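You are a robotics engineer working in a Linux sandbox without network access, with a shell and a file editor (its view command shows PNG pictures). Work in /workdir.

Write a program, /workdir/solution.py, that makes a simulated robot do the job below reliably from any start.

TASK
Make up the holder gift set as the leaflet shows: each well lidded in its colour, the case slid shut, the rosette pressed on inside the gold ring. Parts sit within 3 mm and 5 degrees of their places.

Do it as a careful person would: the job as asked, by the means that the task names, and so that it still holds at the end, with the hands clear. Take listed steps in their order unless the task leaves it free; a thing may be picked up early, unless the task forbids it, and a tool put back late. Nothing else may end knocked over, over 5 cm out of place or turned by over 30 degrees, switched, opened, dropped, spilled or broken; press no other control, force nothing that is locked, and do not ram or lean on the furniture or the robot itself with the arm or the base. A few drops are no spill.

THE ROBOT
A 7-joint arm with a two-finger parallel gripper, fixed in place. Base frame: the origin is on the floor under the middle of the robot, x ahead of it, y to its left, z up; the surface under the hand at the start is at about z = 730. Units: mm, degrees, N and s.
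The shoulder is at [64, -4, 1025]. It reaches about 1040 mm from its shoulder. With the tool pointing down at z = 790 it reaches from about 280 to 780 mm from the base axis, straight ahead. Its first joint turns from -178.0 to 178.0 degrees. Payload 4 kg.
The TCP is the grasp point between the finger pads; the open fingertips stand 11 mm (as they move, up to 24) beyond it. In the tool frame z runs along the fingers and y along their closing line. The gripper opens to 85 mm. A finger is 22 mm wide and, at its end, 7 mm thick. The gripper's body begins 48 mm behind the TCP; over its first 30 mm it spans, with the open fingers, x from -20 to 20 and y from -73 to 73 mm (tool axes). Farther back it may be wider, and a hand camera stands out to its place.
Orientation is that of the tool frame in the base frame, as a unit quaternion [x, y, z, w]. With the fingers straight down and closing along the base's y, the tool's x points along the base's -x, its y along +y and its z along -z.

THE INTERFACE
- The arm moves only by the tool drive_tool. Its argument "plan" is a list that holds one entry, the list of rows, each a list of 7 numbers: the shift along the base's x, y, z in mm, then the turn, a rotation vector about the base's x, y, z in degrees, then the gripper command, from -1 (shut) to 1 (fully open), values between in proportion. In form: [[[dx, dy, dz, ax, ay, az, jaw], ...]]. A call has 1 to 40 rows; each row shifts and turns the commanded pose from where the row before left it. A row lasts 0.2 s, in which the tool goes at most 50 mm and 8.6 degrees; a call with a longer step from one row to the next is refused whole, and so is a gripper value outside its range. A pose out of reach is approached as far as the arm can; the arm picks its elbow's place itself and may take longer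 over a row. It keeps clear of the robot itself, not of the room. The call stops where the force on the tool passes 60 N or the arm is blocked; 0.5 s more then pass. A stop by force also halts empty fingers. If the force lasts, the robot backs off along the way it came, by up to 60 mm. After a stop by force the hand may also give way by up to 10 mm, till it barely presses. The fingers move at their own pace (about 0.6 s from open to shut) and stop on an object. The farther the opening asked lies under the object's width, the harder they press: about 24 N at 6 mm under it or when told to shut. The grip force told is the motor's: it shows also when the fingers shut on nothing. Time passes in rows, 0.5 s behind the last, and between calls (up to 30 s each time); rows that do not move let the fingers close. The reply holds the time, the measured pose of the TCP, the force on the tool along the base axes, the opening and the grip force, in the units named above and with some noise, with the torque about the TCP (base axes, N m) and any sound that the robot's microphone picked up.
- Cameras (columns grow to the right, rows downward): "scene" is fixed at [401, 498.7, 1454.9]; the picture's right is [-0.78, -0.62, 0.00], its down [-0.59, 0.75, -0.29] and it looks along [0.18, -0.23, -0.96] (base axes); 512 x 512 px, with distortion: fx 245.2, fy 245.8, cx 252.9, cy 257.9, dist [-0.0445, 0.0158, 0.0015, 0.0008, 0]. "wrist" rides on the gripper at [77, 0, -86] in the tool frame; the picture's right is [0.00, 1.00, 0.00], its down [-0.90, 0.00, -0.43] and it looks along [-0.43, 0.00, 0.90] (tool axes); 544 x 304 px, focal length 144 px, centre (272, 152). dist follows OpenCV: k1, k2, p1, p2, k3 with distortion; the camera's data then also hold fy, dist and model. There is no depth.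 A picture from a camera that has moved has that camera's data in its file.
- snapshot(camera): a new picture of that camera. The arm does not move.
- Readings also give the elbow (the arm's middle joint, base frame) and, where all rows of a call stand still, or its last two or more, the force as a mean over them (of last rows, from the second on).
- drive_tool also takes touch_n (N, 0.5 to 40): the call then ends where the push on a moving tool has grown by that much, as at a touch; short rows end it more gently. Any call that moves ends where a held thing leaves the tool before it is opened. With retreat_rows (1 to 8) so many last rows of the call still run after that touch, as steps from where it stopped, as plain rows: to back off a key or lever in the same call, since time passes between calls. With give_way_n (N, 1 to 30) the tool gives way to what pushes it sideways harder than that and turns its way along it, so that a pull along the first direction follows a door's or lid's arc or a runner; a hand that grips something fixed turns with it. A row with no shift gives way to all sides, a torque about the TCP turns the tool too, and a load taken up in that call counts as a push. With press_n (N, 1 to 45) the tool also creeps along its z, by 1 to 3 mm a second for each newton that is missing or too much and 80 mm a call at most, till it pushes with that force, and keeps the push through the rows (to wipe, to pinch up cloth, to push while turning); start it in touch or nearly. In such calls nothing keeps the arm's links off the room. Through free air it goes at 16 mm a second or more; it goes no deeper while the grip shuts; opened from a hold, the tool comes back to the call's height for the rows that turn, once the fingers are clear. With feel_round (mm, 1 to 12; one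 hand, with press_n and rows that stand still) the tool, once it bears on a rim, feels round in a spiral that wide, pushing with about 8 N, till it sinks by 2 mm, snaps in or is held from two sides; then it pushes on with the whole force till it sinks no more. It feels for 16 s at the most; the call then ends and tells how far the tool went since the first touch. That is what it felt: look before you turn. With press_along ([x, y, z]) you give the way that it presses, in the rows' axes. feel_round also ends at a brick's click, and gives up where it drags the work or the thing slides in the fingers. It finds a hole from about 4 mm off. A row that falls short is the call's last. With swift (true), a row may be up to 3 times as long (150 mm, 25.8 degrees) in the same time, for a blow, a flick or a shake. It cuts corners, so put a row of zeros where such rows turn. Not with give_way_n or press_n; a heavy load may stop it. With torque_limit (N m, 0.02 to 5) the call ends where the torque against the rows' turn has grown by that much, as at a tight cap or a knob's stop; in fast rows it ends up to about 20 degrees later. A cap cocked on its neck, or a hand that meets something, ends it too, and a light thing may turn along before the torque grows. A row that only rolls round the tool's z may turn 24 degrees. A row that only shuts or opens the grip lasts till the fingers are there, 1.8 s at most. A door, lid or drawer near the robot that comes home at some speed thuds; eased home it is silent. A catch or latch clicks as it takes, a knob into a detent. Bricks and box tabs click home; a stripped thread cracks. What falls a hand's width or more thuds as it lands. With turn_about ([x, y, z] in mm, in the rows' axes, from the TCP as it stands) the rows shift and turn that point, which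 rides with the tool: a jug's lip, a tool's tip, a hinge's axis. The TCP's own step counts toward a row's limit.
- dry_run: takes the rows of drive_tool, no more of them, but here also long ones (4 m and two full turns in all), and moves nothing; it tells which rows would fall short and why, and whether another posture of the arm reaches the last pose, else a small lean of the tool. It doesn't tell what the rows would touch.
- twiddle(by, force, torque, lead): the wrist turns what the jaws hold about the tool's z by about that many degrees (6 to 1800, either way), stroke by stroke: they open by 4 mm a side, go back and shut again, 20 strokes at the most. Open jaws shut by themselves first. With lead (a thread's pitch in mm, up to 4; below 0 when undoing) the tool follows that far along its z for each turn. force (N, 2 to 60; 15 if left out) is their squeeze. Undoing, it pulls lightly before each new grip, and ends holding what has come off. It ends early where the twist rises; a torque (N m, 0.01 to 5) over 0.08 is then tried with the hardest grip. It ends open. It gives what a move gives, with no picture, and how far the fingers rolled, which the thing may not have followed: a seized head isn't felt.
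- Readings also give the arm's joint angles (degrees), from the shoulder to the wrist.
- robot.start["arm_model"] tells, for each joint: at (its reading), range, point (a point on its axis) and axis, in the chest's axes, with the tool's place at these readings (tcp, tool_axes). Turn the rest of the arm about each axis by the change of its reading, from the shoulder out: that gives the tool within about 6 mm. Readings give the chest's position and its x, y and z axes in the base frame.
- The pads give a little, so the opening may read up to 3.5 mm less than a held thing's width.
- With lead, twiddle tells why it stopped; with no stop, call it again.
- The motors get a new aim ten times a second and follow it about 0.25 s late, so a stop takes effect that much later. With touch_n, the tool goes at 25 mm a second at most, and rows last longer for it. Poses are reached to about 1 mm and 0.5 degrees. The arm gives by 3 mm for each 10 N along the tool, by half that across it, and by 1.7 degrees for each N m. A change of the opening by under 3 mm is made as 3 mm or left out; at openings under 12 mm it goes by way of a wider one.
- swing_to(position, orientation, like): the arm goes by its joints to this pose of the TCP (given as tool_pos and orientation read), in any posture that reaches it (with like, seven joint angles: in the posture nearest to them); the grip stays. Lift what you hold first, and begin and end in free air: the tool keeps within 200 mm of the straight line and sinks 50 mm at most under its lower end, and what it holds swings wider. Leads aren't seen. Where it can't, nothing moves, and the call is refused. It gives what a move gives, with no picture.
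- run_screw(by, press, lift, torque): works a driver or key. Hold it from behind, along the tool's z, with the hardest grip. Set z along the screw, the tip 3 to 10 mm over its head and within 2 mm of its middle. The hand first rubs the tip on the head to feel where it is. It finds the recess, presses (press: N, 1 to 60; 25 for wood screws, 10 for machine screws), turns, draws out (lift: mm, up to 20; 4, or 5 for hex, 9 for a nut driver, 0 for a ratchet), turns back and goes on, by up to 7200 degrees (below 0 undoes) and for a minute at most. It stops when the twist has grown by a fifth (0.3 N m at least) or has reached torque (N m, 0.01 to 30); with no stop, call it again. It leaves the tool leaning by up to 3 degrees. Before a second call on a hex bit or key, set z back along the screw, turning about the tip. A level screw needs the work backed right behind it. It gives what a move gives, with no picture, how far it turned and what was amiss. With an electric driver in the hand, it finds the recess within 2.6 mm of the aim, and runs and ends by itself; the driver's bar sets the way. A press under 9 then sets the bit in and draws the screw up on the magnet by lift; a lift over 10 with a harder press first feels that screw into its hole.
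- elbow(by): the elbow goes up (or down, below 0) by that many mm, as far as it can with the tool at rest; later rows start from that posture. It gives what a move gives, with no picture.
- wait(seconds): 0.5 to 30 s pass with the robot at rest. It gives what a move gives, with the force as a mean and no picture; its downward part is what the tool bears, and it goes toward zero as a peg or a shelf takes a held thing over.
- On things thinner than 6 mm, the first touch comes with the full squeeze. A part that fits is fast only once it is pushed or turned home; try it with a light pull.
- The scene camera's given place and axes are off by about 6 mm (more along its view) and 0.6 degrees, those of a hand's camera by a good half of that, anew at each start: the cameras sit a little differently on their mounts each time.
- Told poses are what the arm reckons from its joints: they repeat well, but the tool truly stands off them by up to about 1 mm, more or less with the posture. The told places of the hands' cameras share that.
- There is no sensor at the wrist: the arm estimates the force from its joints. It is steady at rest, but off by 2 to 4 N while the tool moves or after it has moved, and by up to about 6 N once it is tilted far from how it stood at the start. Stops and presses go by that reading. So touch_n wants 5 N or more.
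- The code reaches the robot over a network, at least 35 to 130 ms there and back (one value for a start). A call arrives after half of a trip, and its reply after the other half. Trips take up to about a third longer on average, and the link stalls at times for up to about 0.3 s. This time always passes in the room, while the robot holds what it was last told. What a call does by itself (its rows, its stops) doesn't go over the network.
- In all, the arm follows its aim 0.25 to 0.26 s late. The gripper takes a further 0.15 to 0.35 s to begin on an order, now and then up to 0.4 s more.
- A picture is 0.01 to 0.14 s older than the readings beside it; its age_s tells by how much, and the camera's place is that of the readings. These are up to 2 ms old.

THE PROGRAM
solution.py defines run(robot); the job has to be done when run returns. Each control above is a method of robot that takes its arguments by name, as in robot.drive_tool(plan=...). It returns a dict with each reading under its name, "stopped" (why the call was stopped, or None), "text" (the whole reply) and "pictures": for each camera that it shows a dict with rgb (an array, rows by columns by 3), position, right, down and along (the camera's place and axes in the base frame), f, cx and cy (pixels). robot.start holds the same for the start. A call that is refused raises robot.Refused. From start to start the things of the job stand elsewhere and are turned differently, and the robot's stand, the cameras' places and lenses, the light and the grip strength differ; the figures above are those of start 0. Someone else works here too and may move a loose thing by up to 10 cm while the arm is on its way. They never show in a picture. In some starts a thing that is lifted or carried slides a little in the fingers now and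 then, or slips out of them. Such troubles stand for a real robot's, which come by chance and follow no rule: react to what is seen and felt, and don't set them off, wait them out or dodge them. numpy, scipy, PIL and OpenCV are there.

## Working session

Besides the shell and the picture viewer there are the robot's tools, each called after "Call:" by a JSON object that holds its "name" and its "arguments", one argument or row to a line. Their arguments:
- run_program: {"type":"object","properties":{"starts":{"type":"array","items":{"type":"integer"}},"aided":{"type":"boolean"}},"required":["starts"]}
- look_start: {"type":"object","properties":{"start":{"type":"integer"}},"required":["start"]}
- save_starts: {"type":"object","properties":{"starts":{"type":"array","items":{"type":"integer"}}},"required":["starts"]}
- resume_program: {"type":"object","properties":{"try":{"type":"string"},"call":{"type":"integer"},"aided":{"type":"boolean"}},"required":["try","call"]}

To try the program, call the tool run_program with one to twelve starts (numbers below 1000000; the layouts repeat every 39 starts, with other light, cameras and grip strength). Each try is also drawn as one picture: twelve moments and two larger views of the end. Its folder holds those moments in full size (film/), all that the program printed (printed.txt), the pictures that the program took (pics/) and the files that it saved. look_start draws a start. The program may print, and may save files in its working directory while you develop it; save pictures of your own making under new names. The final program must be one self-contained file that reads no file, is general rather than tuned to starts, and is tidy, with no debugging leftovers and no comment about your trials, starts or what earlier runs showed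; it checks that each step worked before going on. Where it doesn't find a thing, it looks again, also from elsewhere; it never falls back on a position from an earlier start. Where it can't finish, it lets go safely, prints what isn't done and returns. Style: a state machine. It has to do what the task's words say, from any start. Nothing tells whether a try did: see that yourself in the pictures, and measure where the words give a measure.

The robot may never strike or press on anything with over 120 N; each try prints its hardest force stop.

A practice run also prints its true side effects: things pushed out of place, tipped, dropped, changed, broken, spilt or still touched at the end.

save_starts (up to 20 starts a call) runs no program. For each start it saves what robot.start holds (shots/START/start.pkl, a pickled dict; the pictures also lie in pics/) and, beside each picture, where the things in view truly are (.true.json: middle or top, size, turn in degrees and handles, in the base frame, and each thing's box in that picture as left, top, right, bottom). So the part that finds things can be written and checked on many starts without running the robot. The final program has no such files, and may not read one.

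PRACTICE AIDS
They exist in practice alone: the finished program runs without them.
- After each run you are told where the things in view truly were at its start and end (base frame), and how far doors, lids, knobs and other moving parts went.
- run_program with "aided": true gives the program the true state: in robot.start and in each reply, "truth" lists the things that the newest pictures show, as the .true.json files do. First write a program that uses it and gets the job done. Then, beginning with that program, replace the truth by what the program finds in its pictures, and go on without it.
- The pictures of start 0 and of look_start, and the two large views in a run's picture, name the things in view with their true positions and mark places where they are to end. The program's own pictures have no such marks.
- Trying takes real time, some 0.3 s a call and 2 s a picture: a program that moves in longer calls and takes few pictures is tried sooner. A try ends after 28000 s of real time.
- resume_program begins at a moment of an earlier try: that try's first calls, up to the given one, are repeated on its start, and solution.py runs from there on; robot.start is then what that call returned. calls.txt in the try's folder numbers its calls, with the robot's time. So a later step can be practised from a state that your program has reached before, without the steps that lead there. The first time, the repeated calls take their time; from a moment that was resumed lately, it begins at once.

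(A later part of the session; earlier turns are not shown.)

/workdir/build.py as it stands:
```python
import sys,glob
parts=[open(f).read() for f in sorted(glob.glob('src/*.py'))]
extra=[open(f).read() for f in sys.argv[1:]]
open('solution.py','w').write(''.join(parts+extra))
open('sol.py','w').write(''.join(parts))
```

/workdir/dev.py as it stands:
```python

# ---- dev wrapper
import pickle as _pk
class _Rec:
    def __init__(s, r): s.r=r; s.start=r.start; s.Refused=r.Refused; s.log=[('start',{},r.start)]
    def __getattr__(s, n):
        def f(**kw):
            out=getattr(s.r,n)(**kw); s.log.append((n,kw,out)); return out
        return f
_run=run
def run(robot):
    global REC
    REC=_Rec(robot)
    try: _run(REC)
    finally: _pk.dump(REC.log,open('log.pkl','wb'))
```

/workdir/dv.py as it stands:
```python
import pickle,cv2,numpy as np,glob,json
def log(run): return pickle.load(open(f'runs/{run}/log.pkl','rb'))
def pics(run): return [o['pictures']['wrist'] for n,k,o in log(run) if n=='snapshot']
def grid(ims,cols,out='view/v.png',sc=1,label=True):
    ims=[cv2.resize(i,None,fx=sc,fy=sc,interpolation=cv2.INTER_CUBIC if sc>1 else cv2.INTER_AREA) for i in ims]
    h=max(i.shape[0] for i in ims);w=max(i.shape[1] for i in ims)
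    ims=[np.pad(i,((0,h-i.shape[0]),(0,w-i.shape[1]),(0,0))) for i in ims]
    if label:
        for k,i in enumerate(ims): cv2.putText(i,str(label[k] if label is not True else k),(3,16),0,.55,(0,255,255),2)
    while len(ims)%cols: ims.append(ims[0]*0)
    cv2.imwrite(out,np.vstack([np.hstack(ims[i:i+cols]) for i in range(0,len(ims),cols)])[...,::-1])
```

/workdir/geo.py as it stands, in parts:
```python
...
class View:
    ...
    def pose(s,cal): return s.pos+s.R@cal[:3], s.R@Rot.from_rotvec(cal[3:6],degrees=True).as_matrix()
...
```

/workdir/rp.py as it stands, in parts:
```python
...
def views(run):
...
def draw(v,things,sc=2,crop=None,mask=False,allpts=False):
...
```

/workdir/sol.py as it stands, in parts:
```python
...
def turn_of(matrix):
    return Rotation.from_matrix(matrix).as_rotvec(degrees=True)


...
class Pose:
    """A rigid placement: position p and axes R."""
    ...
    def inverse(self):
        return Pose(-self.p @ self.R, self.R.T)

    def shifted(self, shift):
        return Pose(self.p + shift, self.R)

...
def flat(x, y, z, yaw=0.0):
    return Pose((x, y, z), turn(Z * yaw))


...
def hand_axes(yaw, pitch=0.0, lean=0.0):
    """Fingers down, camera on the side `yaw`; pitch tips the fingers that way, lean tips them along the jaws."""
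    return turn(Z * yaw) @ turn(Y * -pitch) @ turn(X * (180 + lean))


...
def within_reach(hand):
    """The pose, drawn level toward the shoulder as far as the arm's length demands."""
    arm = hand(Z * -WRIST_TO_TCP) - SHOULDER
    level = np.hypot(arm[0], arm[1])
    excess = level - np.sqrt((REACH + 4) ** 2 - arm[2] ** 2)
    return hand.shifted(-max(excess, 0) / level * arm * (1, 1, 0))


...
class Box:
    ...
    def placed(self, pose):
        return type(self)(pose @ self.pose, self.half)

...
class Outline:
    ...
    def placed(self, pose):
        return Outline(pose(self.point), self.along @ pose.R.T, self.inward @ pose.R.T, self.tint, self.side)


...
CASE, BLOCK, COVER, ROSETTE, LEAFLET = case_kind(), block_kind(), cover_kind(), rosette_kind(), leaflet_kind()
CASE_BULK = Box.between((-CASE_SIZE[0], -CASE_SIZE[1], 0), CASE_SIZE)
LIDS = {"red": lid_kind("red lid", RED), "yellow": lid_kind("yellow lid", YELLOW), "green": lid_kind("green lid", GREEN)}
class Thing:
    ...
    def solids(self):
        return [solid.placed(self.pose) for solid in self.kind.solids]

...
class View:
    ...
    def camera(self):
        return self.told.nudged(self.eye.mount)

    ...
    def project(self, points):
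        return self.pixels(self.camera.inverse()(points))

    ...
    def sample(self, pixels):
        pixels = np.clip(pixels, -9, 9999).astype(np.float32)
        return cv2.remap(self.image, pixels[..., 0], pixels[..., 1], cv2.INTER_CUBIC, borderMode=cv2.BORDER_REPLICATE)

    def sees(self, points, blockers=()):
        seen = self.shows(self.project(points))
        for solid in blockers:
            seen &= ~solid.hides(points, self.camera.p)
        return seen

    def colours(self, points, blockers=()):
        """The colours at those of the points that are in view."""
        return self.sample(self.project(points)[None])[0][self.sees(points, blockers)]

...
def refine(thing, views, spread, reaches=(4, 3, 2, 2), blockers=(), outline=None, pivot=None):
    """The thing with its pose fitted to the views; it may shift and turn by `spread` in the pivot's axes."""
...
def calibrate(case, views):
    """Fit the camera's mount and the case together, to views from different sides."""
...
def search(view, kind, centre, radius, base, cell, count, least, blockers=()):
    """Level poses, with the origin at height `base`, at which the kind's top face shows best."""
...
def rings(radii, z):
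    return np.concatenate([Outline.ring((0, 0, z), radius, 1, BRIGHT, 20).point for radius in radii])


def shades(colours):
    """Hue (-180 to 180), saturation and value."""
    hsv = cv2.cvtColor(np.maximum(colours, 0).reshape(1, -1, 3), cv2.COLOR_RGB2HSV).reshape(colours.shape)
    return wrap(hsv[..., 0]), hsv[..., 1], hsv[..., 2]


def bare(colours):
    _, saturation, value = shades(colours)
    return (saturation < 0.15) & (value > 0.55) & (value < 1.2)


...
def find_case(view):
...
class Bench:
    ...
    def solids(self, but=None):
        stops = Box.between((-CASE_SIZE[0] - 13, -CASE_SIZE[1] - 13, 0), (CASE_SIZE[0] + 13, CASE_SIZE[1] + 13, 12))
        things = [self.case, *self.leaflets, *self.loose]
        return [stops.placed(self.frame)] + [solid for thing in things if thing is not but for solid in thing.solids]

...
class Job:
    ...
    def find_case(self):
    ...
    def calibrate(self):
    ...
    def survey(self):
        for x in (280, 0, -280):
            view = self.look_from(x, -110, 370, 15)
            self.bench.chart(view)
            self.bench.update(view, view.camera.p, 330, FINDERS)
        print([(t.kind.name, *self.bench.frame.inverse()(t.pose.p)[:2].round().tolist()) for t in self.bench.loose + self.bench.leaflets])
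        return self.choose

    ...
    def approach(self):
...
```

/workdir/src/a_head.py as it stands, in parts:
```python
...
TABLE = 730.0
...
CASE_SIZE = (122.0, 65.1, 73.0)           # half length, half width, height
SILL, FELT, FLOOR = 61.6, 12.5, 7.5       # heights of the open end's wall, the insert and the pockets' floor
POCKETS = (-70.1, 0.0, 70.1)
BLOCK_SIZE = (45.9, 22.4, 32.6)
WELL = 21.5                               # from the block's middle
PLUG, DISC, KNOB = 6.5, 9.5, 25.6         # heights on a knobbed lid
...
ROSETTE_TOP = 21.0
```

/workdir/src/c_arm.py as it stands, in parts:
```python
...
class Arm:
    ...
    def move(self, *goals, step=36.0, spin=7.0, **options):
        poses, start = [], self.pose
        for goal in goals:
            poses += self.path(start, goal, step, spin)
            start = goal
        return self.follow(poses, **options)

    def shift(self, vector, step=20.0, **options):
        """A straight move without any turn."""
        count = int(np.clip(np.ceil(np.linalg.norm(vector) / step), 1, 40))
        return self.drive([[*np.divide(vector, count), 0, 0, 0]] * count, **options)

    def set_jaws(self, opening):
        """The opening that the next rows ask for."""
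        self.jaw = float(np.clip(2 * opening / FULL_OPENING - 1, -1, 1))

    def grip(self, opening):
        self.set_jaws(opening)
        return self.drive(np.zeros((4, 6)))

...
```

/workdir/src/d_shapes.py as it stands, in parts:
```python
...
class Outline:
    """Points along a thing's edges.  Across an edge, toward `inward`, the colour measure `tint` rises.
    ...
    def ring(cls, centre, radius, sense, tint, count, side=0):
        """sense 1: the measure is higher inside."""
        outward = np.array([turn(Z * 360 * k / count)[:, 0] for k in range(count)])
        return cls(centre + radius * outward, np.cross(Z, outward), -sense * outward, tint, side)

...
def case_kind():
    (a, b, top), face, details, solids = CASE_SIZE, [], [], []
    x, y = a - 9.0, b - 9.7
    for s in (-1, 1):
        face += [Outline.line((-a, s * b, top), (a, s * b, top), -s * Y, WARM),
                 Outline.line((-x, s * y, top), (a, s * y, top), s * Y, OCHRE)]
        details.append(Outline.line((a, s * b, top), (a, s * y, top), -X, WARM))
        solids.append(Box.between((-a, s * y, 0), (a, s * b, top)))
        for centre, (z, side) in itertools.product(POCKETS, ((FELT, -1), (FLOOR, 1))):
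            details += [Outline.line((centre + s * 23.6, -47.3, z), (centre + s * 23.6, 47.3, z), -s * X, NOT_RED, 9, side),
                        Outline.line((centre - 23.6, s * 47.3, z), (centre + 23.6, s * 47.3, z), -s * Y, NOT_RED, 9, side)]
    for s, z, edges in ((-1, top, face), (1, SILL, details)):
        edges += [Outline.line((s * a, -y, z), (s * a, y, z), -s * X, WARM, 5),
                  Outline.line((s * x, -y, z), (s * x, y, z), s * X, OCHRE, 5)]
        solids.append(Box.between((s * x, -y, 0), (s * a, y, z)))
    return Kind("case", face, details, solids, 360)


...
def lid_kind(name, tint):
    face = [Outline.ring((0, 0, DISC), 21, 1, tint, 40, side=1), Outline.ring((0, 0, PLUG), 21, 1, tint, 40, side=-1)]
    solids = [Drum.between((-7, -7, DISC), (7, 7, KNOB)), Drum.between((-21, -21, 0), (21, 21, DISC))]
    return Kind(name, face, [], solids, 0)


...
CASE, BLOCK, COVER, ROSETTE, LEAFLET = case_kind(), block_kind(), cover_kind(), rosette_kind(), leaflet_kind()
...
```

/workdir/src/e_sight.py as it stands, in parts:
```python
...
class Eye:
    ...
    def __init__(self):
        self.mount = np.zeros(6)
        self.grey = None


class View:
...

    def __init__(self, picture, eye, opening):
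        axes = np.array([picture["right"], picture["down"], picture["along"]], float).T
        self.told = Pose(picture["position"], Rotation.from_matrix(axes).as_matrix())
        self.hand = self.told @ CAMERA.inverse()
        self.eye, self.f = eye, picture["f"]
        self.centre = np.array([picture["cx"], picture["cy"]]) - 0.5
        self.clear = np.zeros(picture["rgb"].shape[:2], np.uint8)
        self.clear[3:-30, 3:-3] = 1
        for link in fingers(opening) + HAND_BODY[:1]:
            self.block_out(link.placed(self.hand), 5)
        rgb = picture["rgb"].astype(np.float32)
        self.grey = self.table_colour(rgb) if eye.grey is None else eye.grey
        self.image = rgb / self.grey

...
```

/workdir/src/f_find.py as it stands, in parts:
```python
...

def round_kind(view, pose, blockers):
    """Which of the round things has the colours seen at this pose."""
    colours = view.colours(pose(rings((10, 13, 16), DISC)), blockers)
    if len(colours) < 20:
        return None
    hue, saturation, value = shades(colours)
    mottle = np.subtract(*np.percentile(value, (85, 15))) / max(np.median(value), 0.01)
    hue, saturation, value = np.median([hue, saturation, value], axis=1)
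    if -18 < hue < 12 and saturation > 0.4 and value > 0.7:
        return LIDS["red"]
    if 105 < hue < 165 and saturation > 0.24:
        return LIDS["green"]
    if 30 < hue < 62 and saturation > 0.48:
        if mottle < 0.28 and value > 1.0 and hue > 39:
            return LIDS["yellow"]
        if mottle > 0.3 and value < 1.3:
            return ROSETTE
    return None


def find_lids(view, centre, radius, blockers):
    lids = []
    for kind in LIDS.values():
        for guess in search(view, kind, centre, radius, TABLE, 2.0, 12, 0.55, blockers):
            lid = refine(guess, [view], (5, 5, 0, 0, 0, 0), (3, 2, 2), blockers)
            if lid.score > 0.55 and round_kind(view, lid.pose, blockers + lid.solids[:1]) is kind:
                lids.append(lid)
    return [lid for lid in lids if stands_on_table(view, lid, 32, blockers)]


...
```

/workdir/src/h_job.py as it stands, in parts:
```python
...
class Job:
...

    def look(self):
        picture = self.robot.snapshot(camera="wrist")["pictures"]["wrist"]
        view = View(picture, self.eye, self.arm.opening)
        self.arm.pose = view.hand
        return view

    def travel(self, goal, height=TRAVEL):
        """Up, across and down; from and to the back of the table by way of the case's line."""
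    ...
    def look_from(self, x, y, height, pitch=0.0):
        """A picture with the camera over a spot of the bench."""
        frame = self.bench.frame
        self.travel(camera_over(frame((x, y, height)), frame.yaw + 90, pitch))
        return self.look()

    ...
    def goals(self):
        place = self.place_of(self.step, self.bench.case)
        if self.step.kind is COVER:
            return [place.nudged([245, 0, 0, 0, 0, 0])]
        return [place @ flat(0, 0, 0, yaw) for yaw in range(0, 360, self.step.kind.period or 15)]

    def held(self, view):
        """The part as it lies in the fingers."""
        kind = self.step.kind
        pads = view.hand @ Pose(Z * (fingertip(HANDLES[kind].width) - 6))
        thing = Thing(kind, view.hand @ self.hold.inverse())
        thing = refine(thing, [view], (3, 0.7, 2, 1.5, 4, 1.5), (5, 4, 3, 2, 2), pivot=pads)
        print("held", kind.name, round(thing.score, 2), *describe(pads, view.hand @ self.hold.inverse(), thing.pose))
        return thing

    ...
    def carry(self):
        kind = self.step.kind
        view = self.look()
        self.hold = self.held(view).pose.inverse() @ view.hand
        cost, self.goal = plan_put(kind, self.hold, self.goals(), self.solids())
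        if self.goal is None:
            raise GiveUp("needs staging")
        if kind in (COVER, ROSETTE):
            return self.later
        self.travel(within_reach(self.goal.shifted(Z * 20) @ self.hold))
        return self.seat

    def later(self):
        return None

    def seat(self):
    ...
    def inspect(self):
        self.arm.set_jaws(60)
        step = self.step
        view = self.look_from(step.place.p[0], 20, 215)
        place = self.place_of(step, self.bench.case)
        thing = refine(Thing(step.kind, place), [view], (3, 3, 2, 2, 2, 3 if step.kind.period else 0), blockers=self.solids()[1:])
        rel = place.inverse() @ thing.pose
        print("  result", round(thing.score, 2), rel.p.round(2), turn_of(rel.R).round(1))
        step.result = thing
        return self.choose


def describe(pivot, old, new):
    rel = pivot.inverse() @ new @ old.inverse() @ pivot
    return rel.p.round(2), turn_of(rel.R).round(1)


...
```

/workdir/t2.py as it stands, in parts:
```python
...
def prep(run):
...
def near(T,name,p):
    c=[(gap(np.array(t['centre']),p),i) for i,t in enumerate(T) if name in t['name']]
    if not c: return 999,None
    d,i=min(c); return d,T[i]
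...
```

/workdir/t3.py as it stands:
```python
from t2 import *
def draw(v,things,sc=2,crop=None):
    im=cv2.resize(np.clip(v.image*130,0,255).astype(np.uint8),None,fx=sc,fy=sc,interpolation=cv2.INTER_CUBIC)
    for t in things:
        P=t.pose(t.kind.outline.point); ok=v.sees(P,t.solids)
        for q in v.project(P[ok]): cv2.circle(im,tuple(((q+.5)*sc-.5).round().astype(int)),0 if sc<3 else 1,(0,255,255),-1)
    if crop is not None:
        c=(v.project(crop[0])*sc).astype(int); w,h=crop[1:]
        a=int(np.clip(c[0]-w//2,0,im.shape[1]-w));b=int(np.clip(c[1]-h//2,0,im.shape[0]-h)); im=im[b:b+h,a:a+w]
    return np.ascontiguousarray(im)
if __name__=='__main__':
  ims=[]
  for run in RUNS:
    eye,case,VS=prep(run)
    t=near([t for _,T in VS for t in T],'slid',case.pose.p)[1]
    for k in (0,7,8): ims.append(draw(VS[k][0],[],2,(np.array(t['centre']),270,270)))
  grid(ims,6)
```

View /workdir/view/v.png

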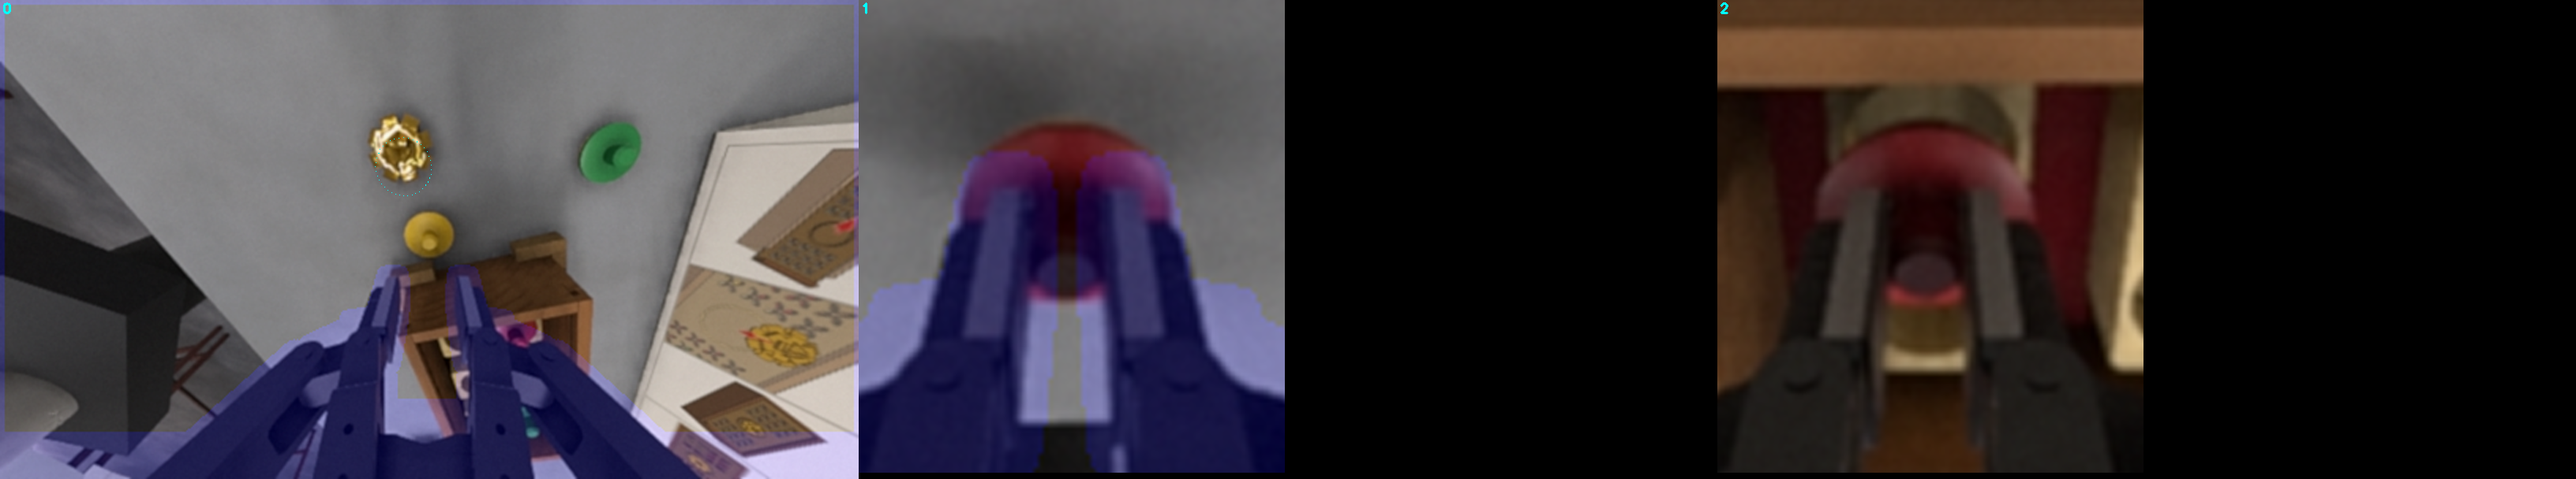

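```bash
cd /workdir; cat > t8.py <<'EOF'
from t3 import *
import rp
def rough(v,pose,B):
    P=pose(rings((10,13,16),DISC)); Q=pose(flat(0,0,0,22)(rings((10,13,16),DISC)))
    ok=v.sees(P,B)&v.sees(Q,B)
    if ok.sum()<15: return None
    a,b=(v.sample(v.project(p[ok])[None])[0].max(1) for p in (P,Q))
    h,s,val=np.median(shades(v.colours(P,B)),axis=1)
    return np.median(np.abs(a-b)/(a+b)*2),h,s,val,np.linalg.norm(v.camera.p-pose.p)
rows={0:[],1:[],2:[]}
sets=[]
for run in RUNS:
    eye,case,VS=prep(run); sets.append((case,[v for v,_ in VS],[t for _,T in VS for t in T]))
V,case=rp.views('008_start13'); sets.append((case,V[1:],V[5].truth+V[6].truth))
for case,V,allT in sets:
    B=[CASE_BULK.placed(case.pose)]
    for v in V:
        for g in search(v,ROSETTE,v.camera.p,450,TABLE,2.0,12,0.6,B):
            l=refine(Thing(LIDS['yellow'],g.pose),[v],(5,5,0,0,0,0),(3,2,2),B)
            d,_=near(allT,'knob',l.pose.p); d2,_=near(allT,'stick',g.pose.p)
            k=0 if d<5 else 1 if d2<8 else 2 if min(d,d2)>30 else None
            if k is None: continue
            r=rough(v,l.pose if k==0 else g.pose,B+(l.solids[:1] if k==0 else []))
            out=v.colours(g.pose(rings((32,38),0)),B+g.solids)
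            if r and 30<r[1]<62 and r[2]>.48 and len(out)>=8 and bare(out).mean()>.4: rows[k].append((*r,g.score,bare(out).mean(),*case.pose.inverse()(g.pose.p)[:2]))
for k in (0,1): print(len(rows[k]));print(np.percentile(rows[k],[0,3,10,50,90,97,100],axis=0).round(2))
b=np.array(rows[2]);print(b[b[:,0]>.06].round(2))
EOF
export OMP_NUM_THREADS=1 OPENBLAS_NUM_THREADS=1; python3 t8.py
```

```text
110
[[   0.01   42.51    0.55    1.15  171.75    0.61    0.7  -358.96 -246.7 ]
 [   0.01   42.86    0.61    1.2   203.04    0.71    0.81 -357.94 -206.38]
 [   0.01   43.35    0.65    1.29  237.49    0.86    0.87 -355.35 -172.38]
 [   0.02   44.43    0.69    1.46  347.19    1.      1.    -38.64 -120.73]
 [   0.03   45.66    0.78    1.59  488.13    1.      1.    127.86  -31.34]
 [   0.05   46.13    0.81    1.65  516.52    1.      1.    215.33    4.48]
 [   0.07   48.7     0.82    1.75  559.65    1.      1.    357.17    6.25]]
64
[[   0.08   37.86    0.49    0.68  149.17    0.67    0.42 -389.22  -66.26]
 [   0.12   38.47    0.51    0.72  211.9     0.68    0.87 -387.89  -64.53]
 [   0.14   38.86    0.56    0.74  272.19    0.72    0.92 -278.66  -54.63]
 [   0.21   40.78    0.68    0.9   372.09    0.88    1.   -236.26  -28.94]
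 [   0.28   42.26    0.76    1.1   446.28    0.94    1.   -228.74   83.94]
 [   0.31   42.81    0.8     1.14  488.02    0.95    1.   -186.39  173.11]
 [   0.34   44.48    0.82    1.18  509.12    0.95    1.   -185.36  173.97]]
[[   0.1    30.03    0.48    0.9   557.44    0.66    0.42 -709.86 -200.25]
 [   0.11   32.9     0.52    0.93  520.43    0.66    0.73  210.94 -187.78]
 [   0.07   34.15    0.54    0.69  517.95    0.73    0.77  730.14  -48.15]
 [   0.06   30.55    0.49    1.2   361.56    0.64    0.45  213.07 -188.33]
 [   0.11   30.62    0.48    0.88  565.28    0.71    0.56 -703.45 -190.54]
 [   0.07   31.69    0.52    0.68  405.67    0.66    0.57 -525.33 -137.98]
 [   0.07   31.89    0.51    0.71  382.1     0.69    0.71 -524.66 -133.62]
 [   0.07   31.62    0.5     0.92  360.01    0.63    0.69 -469.51 -134.99]]
```

```bash
cd /workdir; python3 - <<'EOF'
import re
def sub(f,a,b,cnt=1):
    s=open(f).read(); assert a in s,(f,a); open(f,'w').write(s.replace(a,b))
s=open('src/f_find.py').read()
a=s.index('def round_kind');b=s.index('def find_lids')
s=s[:a]+'''def round_kind(view, pose, blockers):
    """Which of the round things has the colours seen at this pose."""
    points = pose(rings((10, 13, 16), DISC))
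    colours = view.colours(points, blockers)
    if len(colours) < 20:
        return None
    hue, saturation, value = shades(colours)
    roughness = np.median(np.abs(np.diff(value)) / np.maximum(value[1:] + value[:-1], 0.01) * 2)
    hue, saturation, value = np.median([hue, saturation, value], axis=1)
    if -18 < hue < 12 and saturation > 0.4 and value > 0.6:
        return LIDS["red"]
    if 105 < hue < 165 and saturation > 0.24:
        return LIDS["green"]
    if 39 < hue < 62 and saturation > 0.5 and roughness < 0.075 and value > 0.8:
        return LIDS["yellow"]
    if 35.5 < hue < 50 and saturation > 0.45 and roughness > 0.085:
        return ROSETTE
    return None


'''+s[b:]
open('src/f_find.py','w').write(s)
sub('src/a_head.py','61.6, 12.5, 7.5 ','61.6, 12.0, 6.3 ')
sub('src/a_head.py','(45.9, 22.4, 32.6)','(46.0, 22.5, 32.6)')
sub('src/d_shapes.py','((FELT, -1), (FLOOR, 1))','((FELT + 0.5, -1), (FLOOR + 1, 1))')
sub('src/d_shapes.py','DISC), 21, 1, tint, 40, side=1), Outline.ring((0, 0, PLUG), 21, 1, tint, 40,','DISC), 20.8, 1, tint, 60, side=1), Outline.ring((0, 0, PLUG), 20.8, 1, tint, 60,')
sub('src/e_sight.py','def __init__(self, picture, eye, opening):','def __init__(self, picture, eye, opening, margin=4):')
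sub('src/e_sight.py','link.placed(self.hand), 5)','link.placed(self.hand), margin)')
sub('src/h_job.py','def look(self):','def look(self, margin=4):')
sub('src/h_job.py','self.eye, self.arm.opening)','self.eye, self.arm.opening, margin)')
sub('src/h_job.py','''        kind = self.step.kind
        view = self.look()
''','''        kind = self.step.kind
        if kind is COVER:
            self.arm.move(within_reach(self.arm.pose.shifted(Z * 90)), step=15)
        view = self.look(1)
''')
sub('src/h_job.py','''self.step.kind
        view = self.look()
        part''','''self.step.kind
        view = self.look(1)
        part''')
sub('src/h_job.py','''        if kind in (COVER, ROSETTE):
            return self.later
''','''        if kind is COVER:
            return self.slide
        if kind is ROSETTE:
            return self.stick
''')
sub('src/h_job.py','''    def later(self):
        return None
''','''    def slide(self):
        arm = self.arm
        self.travel(self.goal @ self.hold)
        for _ in range(3):
            view = self.look(1)
            part = self.held(view)
            self.hold = part.pose.inverse() @ view.hand
            case = refine(self.bench.case, [view], (1.5, 1.5, 1, 0.1, 0.1, 0.3), (3, 2, 2), part.solids)
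            goal = case.pose @ self.bench.case.pose.inverse() @ self.goal
            print("  case", round(case.score, 2), (case.pose.p - self.bench.case.pose.p).round(2), "cover", *describe(goal @ Pose(X * -112), goal, part.pose))
            arm.move(goal @ self.hold, step=3, spin=1)
        along = -case.pose.R[:, 0]
        for length, step in ((14, 1), (20, 2), (60, 4), (100, 4), (45, 3), (10, 1)):
            ok = arm.shift(along * length, step, touch_n=8)
            view = self.look(1)
            part = self.held(view)
            self.hold = part.pose.inverse() @ view.hand
            rel = case.pose.inverse() @ part.pose
            print("  in", ok, rel.p.round(2), turn_of(rel.R).round(2), arm.force)
            if not ok:
                break
        arm.grip(24)
        arm.shift(Z * 25, 8)
        return self.inspect

    def stick(self):
        arm = self.arm
        hand = self.goal @ self.hold
        self.travel(hand.shifted(Z * 15))
        self.look(1)
        arm.move(hand.shifted(Z * 10), step=5, spin=2)
        free = arm.shift(Z * -13, 1.0, touch_n=7)
        print("  touch", free, (arm.pose.p - hand.p).round(2), arm.force)
        arm.grip(56)
        arm.shift(Z * 30, 8)
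        self.look_from(0, 0, 230)
        arm.set_jaws(0)
        top = self.goal @ Pose(Z * (ROSETTE_TOP + 24), hand_axes(90 - self.goal.yaw + self.bench.frame.yaw, 0))
        self.travel(top.shifted(Z * 10))
        free = arm.shift(Z * -25, 1.0, touch_n=10)
        print("  press", free, (arm.pose.p - top.p).round(2), arm.force)
        arm.shift(Z * 30, 8)
        self.look_from(0, 0, 230)
        return None
''')
sub('src/h_job.py','''        thing = refine(thing, [view], (3, 0.7, 2, 1.5, 4, 1.5), (5, 4, 3, 2, 2), pivot=pads)
''','''        if kind is COVER:
            thing = refine(thing, [view], (2, 0.7, 2, 5, 3, 1.5), (9, 7, 5, 4), outline=COVER.face, pivot=pads)
        if kind is not ROSETTE:
            thing = refine(thing, [view], (3, 0.7, 2, 1.5, 4, 1.5), (3, 2, 2, 1.5) if kind is COVER else (5, 4, 3, 2, 2), pivot=pads)
''')
sub('src/h_job.py','(3, 3, 2, 2, 2, 3 if','(3, 3, 0.5, 2, 2, 3 if')
EOF
python3 build.py dev.py; python3 -c "import solution"
```

```text
(no output)
```

Call:
{"name": "run_program", "arguments": {
  "starts": [13],
  "aided": true
}}

```text
start 13: the program ran to its end; ended at 348 s after 195 calls; force stops 0; side effects: set rosette broken; picture: runs/009_start13/film.png
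truly, at the start (base frame, mm): waxed holder block middle [264.0, 434.0, 746.0], turned 52.0 degrees; waxed holder block middle [296.0, 343.0, 746.0], turned 52.0 degrees; waxed holder block middle [386.0, 642.0, 746.0], turned 79.0 degrees; knobbed lid middle [355.0, 283.0, 743.0], turned -148.0 degrees; knobbed lid middle [388.0, 449.0, 743.0], turned 42.0 degrees; knobbed lid middle [485.0, 211.0, 743.0], turned -70.0 degrees; knobbed lid middle [186.0, 514.0, 743.0], turned 50.0 degrees; knobbed lid middle [469.0, 571.0, 743.0], turned 27.0 degrees; knobbed lid middle [753.0, 253.0, 743.0], turned -7.0 degrees; sliding fretwork lid middle [612.0, 33.0, 752.0], turned -45.0 degrees; stick-on rosette middle [335.0, 498.0, 740.0], turned -45.0 degrees; wooden collar middle [100.0, 554.0, 754.0], turned -49.0 degrees; presentation case middle [525.0, 356.0, 766.0], turned -45.0 degrees; narrow ribbon reel middle [59.0, 595.0, 763.0], turned 130.0 degrees
truly, at the end (base frame, mm): waxed holder block middle [524.0, 356.0, 752.0], turned 44.0 degrees; waxed holder block middle [475.0, 406.0, 752.0], turned 45.0 degrees; waxed holder block middle [575.0, 306.0, 752.0], turned 44.0 degrees; knobbed lid middle [491.0, 421.0, 775.0], turned -148.0 degrees; knobbed lid middle [459.0, 390.0, 775.0], turned -34.0 degrees; knobbed lid middle [416.0, 252.0, 743.0], turned -71.0 degrees; knobbed lid middle [540.0, 371.0, 775.0], turned 19.0 degrees; knobbed lid middle [509.0, 341.0, 775.0], turned 11.0 degrees; knobbed lid middle [560.0, 292.0, 775.0], turned 8.0 degrees; sliding fretwork lid middle [694.0, 186.0, 750.0], turned -46.0 degrees; stick-on rosette middle [524.0, 356.0, 798.0], turned -67.0 degrees; presentation case middle [525.0, 356.0, 766.0], turned -45.0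 degrees; leaflet middle [739.0, 529.0, 863.0], turned -48.0 degrees
8.1 450.1 730. ] 0.0
  down True [-0.3 -0.3  0.1] [ 0.4 -2.4 -0.3]
  grip 14.0 [ 1.2 -0.9 -0.5]
held yellow lid 0.4 [-1.05 -0.26 -0.61] [ 0.2 -0.4 -0. ]
held yellow lid 0.4 [ 1.29 -0.25 -2.32] [-0.   1.1  0. ]
  case 0.57 [-0.58 -0.37 -0.39] 0.04
  above [-0.35 -0.04 11.5 ] [ 0.39  0.11 -0.18] [-1.3 -1.7  0.9]
  touch True [ 0.75 -0.44  2.6 ] [-0.6 -2.4  7.2]
  result 0.81 [ 0.18 -1.56  0.06] [0.4 0.1 0. ]
green lid on the near well of block 2 cost 17 pitch 5 roll 6 [470.6 572.9 730. ] 0.0
  down True [ 0.  -0.3 -0.1] [ 2.4 -1.8  1.2]
  grip 14.0 [ 2.5 -2.   1.1]
held green lid 0.37 [-2.21  0.09 -0.57] [ 0.   0.6 -0. ]
held green lid 0.47 [ 0.62  0.03 -1.23] [ 0.1 -0.6 -0. ]
  case 0.6 [-1.3  -0.59 -0.72] 0.03
  above [ 0.89 -0.76 11.59] [-0.07 -0.09 -0.01] [ 0.1 -1.5  1.7]
  touch False [ 0.99 -0.86  1.49] [-0.4 -1.1  4.3]
  result 0.88 [ 0.31  0.81 -0.15] [ 0.6  0.2 -0. ]
red lid on the near well of block 3 cost 20 pitch 10 roll -5 [754.1 253.5 730. ] 0.0
  down True [-0.6  0.8  0.3] [ 0.3 -2.1  2.1]
  grip 14.5 [ 0.1 -2.   2.1]
held red lid 0.5 [-1.72 -0.75  0.41] [0.7 1.  0.2]
held red lid 0.37 [ 0.36  0.03 -0.45] [ 0.  -1.7 -0. ]
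  case 0.53 [-0.53 -0.15  0.42] 0.1
  above [ 0.42 -0.53  9.74] [-0.13  0.36  0.02] [-0.1 -1.   3. ]
  touch True [ 0.82 -0.33 -0.96] [-0.1 -1.6  5.4]
  result 0.93 [-0.36  2.09 -0.16] [0.9 0.1 0. ]
case slid shut cost 20 pitch 10 roll 50 [610.1  36.6 746.6] -45.1
  down True [-0.3  0.4 -0.5] [ 2.3 -1.1  1.9]
  grip 12.0 [ 2.1 -0.7  1.5]
held cover 0.79 [-0.8  -0.7   0.27] [ 0.3 -0.2  0.1]
held cover 0.78 [-0.04  0.01  0.05] [0.  0.4 0.1]
  case 0.27 [-0.99  0.75  1.01] cover [ 1.42 -0.24 -1.  ] [ 0.2 -0.1 -0.2]
held cover 0.75 [ 0.15 -0.01 -0.13] [-0.1 -0.1 -0.1]
  case 0.27 [-0.42  0.54  0.37] cover [-0.33 -0.08 -1.01] [ 0.1 -0.2 -0. ]
held cover 0.76 [-0.21 -0.03  0.27] [0.2 0.3 0.2]
  case 0.13 [ 0.18  0.33 -0.11] cover [-0.44 -0.68  2.35] [0.3 0.4 0.3]
held cover 0.76 [0.02 0.04 0.07] [-0.1 -0.1 -0. ]
  in True [233.77  -0.82  66.78] [-0.23 -0.22 -0.2 ] [ 3.8 -4.6 -0.4]
held cover 0.74 [-0.09 -0.05  0.08] [ 0.3 -0.1  0. ]
  in False [233.92  -1.52  66.91] [-0.26 -0.61 -0.46] [ 1.1 -2.3 -0.6]
  result 0.06 [-0.13  0.52 -0.17] [-0.1 -2.9  0.9]
rosette pressed on cost 29 pitch 0 roll -1 [336.  499.7 730. ] 0.0
  down True [-0.2  0.3  0. ] [0.4 0.5 2.2]
  grip 18.8 [0.9 0.3 1.5]
held rosette 1.0 [ 0. -0.  0.] [-0.  0. -0.]
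  touch True [-0.09 -0.17 -3.  ] [-0.5 -0.1  1.5]
  press True [  0.83  -0.77 -11.1 ] [-0.4 -1.4  6.6]
```

```bash
cd /workdir; sed -n 24,58p runs/009_start13/printed.txt; python3 -c "
from dv import *
P=pics('009_start13'); print(len(P))
grid([p['rgb'] for p in P[-15:]],3)
L=log('009_start13')
for n,k,o in L[-22:]:
    if n!='snapshot': print(n,len(k['plan'][0]),round(k['plan'][0][0][6],2),o['stopped'],o['gripper_width'],o['grasp_force'],o['wrist_force'],[x for x in o if x not in L[2][2]], o['text'].split(chr(10))[-1][:80])
"
```

```text
held block 0.95 [-0.63 -0.04 -1.16] [ 0.  0. -0.]
held block 0.87 [ 0.6   0.03 -0.81] [-0.1  0.4  0.1]
  case 0.59 [-0.28 -0.02  0.06] 0.05
  above [ 0.21 -0.82 10.49] [-0.11 -0.04 -0.29] [ 1.1 -1.   1.4]
  touch True [ 0.71 -0.62  1.09] [ 0.4 -3.4  5.7]
  result 1.0 [-0.19 -0.14  0.11] [ 0.1  0.4 -0.1]
red lid on the far well of block 1 cost 9 pitch 0 roll 1 [354.9 283.4 730. ] 0.0
  down True [0.2 0.1 0.5] [-1.4  0.   2.2]
  grip 14.0 [-1.6  0.   2.3]
held red lid 0.5 [-1.36 -0.24  0.6 ] [ 0.3 -1.1  0. ]
held red lid 0.0 [-0.  0.  0.] [-0.  0.  0.]
  case 0.53 [ 0.   -0.49  1.03] 0.08
  above [-0.09  0.47 10.34] [-0.39 -0.09 -0.39] [-0.2 -2.1  1.3]
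  touch True [-0.09 -0.13 -1.76] [ 2.2 -0.9  2. ]
  result 1.0 [ 0.38  1.   -0.56] [ 0.1 -0.   0. ]
yellow lid on the far well of block 2 cost 10 pitch 0 roll -1 [186.9 514.8 730. ] 0.0
  down True [ 0.3 -0.1 -0.6] [-0.5 -1.2  2.4]
  grip 14.5 [-0.2 -1.3  2.6]
held yellow lid 0.43 [-1.08  0.35 -0.12] [-0.4 -1.2 -0. ]
held yellow lid 0.0 [ 0.41  0.12 -2.5 ] [-0.1  2.5 -0. ]
  case 0.59 [-0.49 -0.44 -0.31] 0.06
  above [-0.27  0.02 10.1 ] [-0.17 -0.12 -0.05] [-0.9 -1.7  1. ]
  touch False [0.03 0.12 2.1 ] [-0.5 -1.1  1.8]
  result 0.95 [-0.54  0.33 -0.2 ] [ 0.2  0.  -0. ]
green lid on the far well of block 3 cost 9 pitch 0 roll 3 [485.5 212.3 730. ] 0.0
  down True [-0.1 -0.   0.4] [0.1 0.  1.1]
  grip 0.0 [ 0.1 -0.2  1.2]
held green lid 0.0 [-0. -0.  0.] [-0. -0. -0.]
held green lid 0.0 [3.47 1.18 2.73] [-1.5  0.9  0. ]
  case 0.54 [-0.37 -0.27  0.31] -0.02
  above [-1.   -0.72 10.66] [-0.15  0.08  0.23] [-2.3 -1.3  2.2]
  touch True [-0.6  -0.52 -2.54] [ 0.4 -0.2  1.1]
  result 0.0 [0. 0. 0.] [ 0.  0. -0.]
yellow lid on the near well of block 1 cost 14 pitch 0 roll 66 [388.1 450.1 730. ] 0.0
  down True [-0.3 -0.3  0.1] [ 0.4 -2.4 -0.3]
57
drive_tool 14 0.41 None 60.5 0.0 [-0.1, -0.3, 2.0] ["joints allow a turn about the tool's z of"] chest axes: [[1.0, 0.0001, 0.0], [-0.0001, 1.0, 0.0], [0.0, 0.0, 1.0]]
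drive_tool 12 0.41 None 60.5 0.0 [0.7, -2.0, 1.8] ["joints allow a turn about the tool's z of"] chest axes: [[1.0, 0.0, 0.0], [0.0, 1.0, 0.0], [0.0, 0.0, 1.0]]
drive_tool 5 0.41 None 60.5 0.0 [-0.1, -1.2, 0.5] ["joints allow a turn about the tool's z of"] chest axes: [[1.0, 0.0, 0.0], [0.0, 1.0, 0.0], [0.0, 0.0, 1.0]]
drive_tool 9 0.41 None 60.5 0.0 [0.4, 0.5, 2.2] ["joints allow a turn about the tool's z of"] chest axes: [[1.0, 0.0, 0.0], [0.0, 1.0, 0.0], [0.0, 0.0, 1.0]]
drive_tool 4 -1.0 None 18.8 24.8 [0.9, 0.3, 1.5] ['mean force', "joints allow a turn about the tool's z of"] chest axes: [[1.0, 0.0, 0.0], [0.0, 1.0, 0.0], [0.0, 0.0, 1.0]]
drive_tool 6 -1.0 None 18.0 25.8 [1.1, -1.2, 0.1] ["joints allow a turn about the tool's z of"] chest axes: [[1.0, 0.0, 0.0], [0.0, 1.0, 0.0], [0.0, 0.0, 1.0]]
drive_tool 15 -1.0 None 18.0 26.0 [-1.0, -1.9, 1.8] ["joints allow a turn about the tool's z of"] chest axes: [[1.0, 0.0, 0.0], [0.0, 1.0, 0.0], [0.0, 0.0, 1.0]]
drive_tool 1 -1.0 None 18.0 25.3 [-1.0, -1.0, 1.7] ["joints allow a turn about the tool's z of"] chest axes: [[1.0, 0.0, 0.0], [0.0, 1.0, 0.0], [0.0, 0.0, 1.0]]
drive_tool 13 -1.0 None 18.0 25.5 [-0.5, -0.1, 1.5] ["joints allow a turn about the tool's z of"] chest axes: [[1.0, 0.0, 0.0], [0.0, 1.0, 0.0], [0.0, 0.0, 1.0]]
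drive_tool 4 0.32 None 56.0 0.1 [-0.5, -0.1, 1.5] ['mean force', "joints allow a turn about the tool's z of"] chest axes: [[1.0, 0.0, 0.0], [0.0, 1.0, 0.0], [0.0, 0.0, 1.0]]
drive_tool 4 0.32 None 56.0 0.0 [0.2, -0.3, 1.2] ["joints allow a turn about the tool's z of"] chest axes: [[1.0, 0.0, 0.0], [0.0, 1.0, 0.0], [0.0, 0.0, 1.0]]
drive_tool 7 0.32 None 56.0 0.0 [2.3, 0.1, 2.1] ["joints allow a turn about the tool's z of"] chest axes: [[1.0, 0.0, 0.0], [0.0, 1.0, 0.0], [0.0, 0.0, 1.0]]
drive_tool 6 -1.0 None 0.0 21.4 [-0.9, -1.3, 4.3] ["joints allow a turn about the tool's z of"] chest axes: [[1.0, 0.0, 0.0], [0.0, 1.0, 0.0], [0.0, 0.0, 1.0]]
drive_tool 25 -1.0 None 0.0 15.8 [-0.4, -1.4, 6.6] ["joints allow a turn about the tool's z of"] chest axes: [[1.0, 0.0, 0.0001], [0.0, 1.0, 0.0001], [-0.0001, -0.0001, 1.0]]
drive_tool 4 -1.0 None 0.0 20.9 [-0.3, -1.2, 0.6] ["joints allow a turn about the tool's z of"] chest axes: [[1.0, 0.0, 0.0], [0.0, 1.0, 0.0], [0.0, 0.0, 1.0]]
drive_tool 7 -1.0 None 0.0 20.8 [-0.9, -1.5, 1.8] ["joints allow a turn about the tool's z of"] chest axes: [[1.0, 0.0, 0.0], [0.0, 1.0, 0.0], [0.0, 0.0, 1.0]]
```

View /workdir/view/v.png

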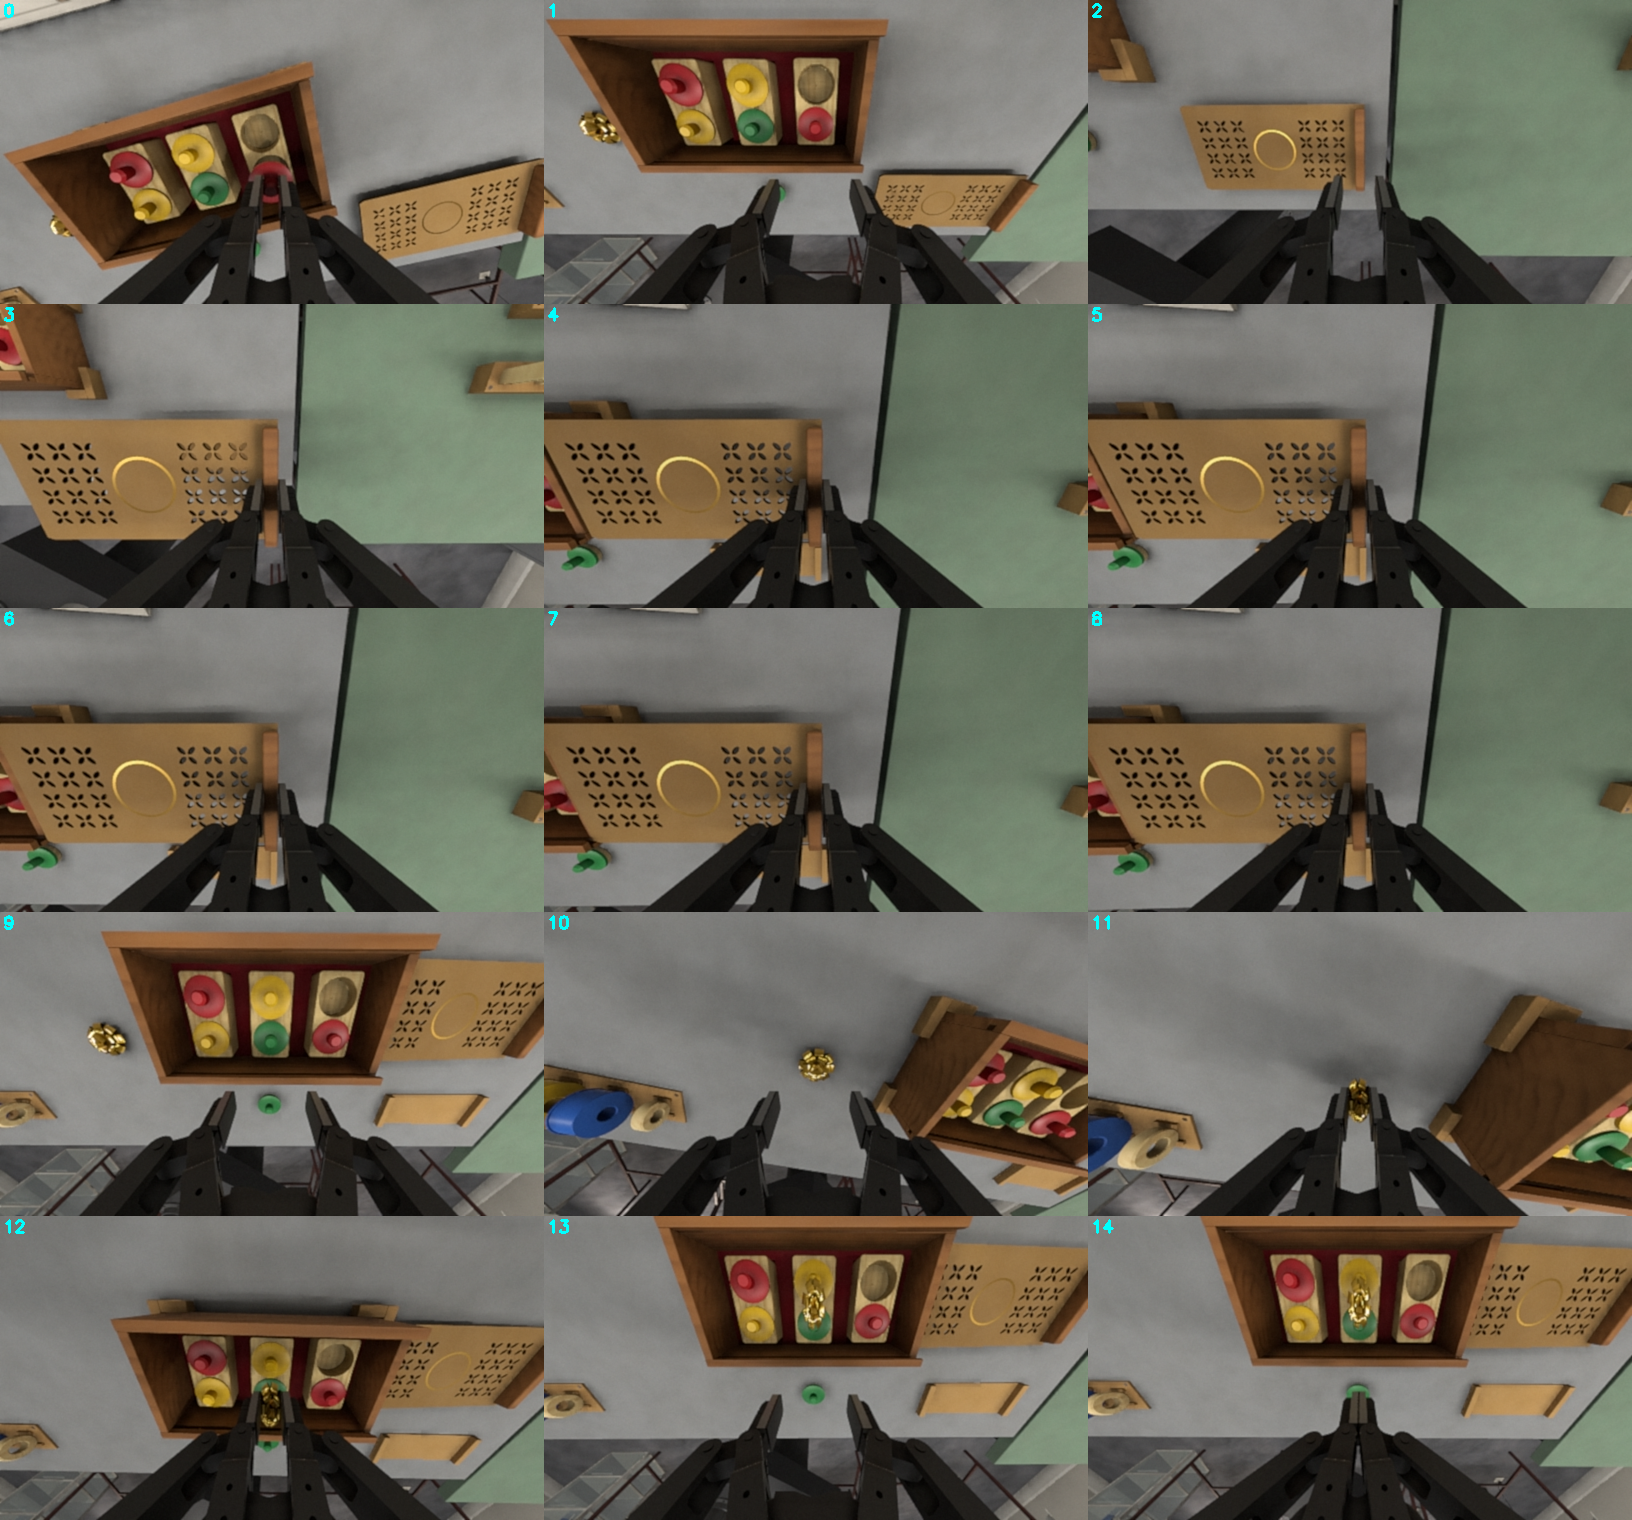

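```bash
cd /workdir
cat > exp2.py <<'EOF'

def run(robot):
    np.set_printoptions(suppress=True,precision=2)
    j=Job(robot); j.find_case(); j.calibrate(); j.survey(); a=j.arm; F=j.bench.frame
    a.set_jaws(85)
    for spot in ((185,55,122),(200,0,125),(185,-50,122)):
        j.look_from(*spot)
    j.travel(F@Pose((355,0,105),hand_axes(90,10))); v=j.look(); p0=v.hand
    for d in [(0,0,0),(0,0,0),(0,0,.5),(0,0,.5),(0,0,1),(0,0,-.5),(0,0,-.5),(0,0,-1),(-5,0,0),(-5,0,0),(5,0,0),(5,0,0),(0,0,0)]:
        a.shift(F.R@d,1.0); r=a.pose; v=j.look()
        print(d,'read',F.R.T@(r.p-p0.p),'cam',F.R.T@(v.hand.p-p0.p),F.R.T@turn_of(v.hand.R@p0.R.T))
    j.step=j.steps[-1]; j.target=[t for t in j.bench.loose if t.kind is ROSETTE][0]
    while j.approach()!=j.grasp: pass
    hand=j.target.pose@j.hold
    a.move(hand@Pose(Z*-30),step=20); a.move(hand,step=5,touch_n=9)
    for w in (48,45,42,39):
        a.grip(w); o=REC.log[-1][2]; print(w,o['gripper_width'],o['grasp_force'],o['wrist_force'])
        a.shift(Z*15,3); r=robot.snapshot(camera='wrist'); print('   ',[t['centre']+t['size'] for t in r['truth'] if 'rosette' in t['name']],REC.log[-2][2]['grasp_force']); a.shift(Z*-15,3)
    a.grip(60); a.shift(Z*60,10); j.look()
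EOF
python3 build.py exp2.py dev.py
```

```text
(no output)
```

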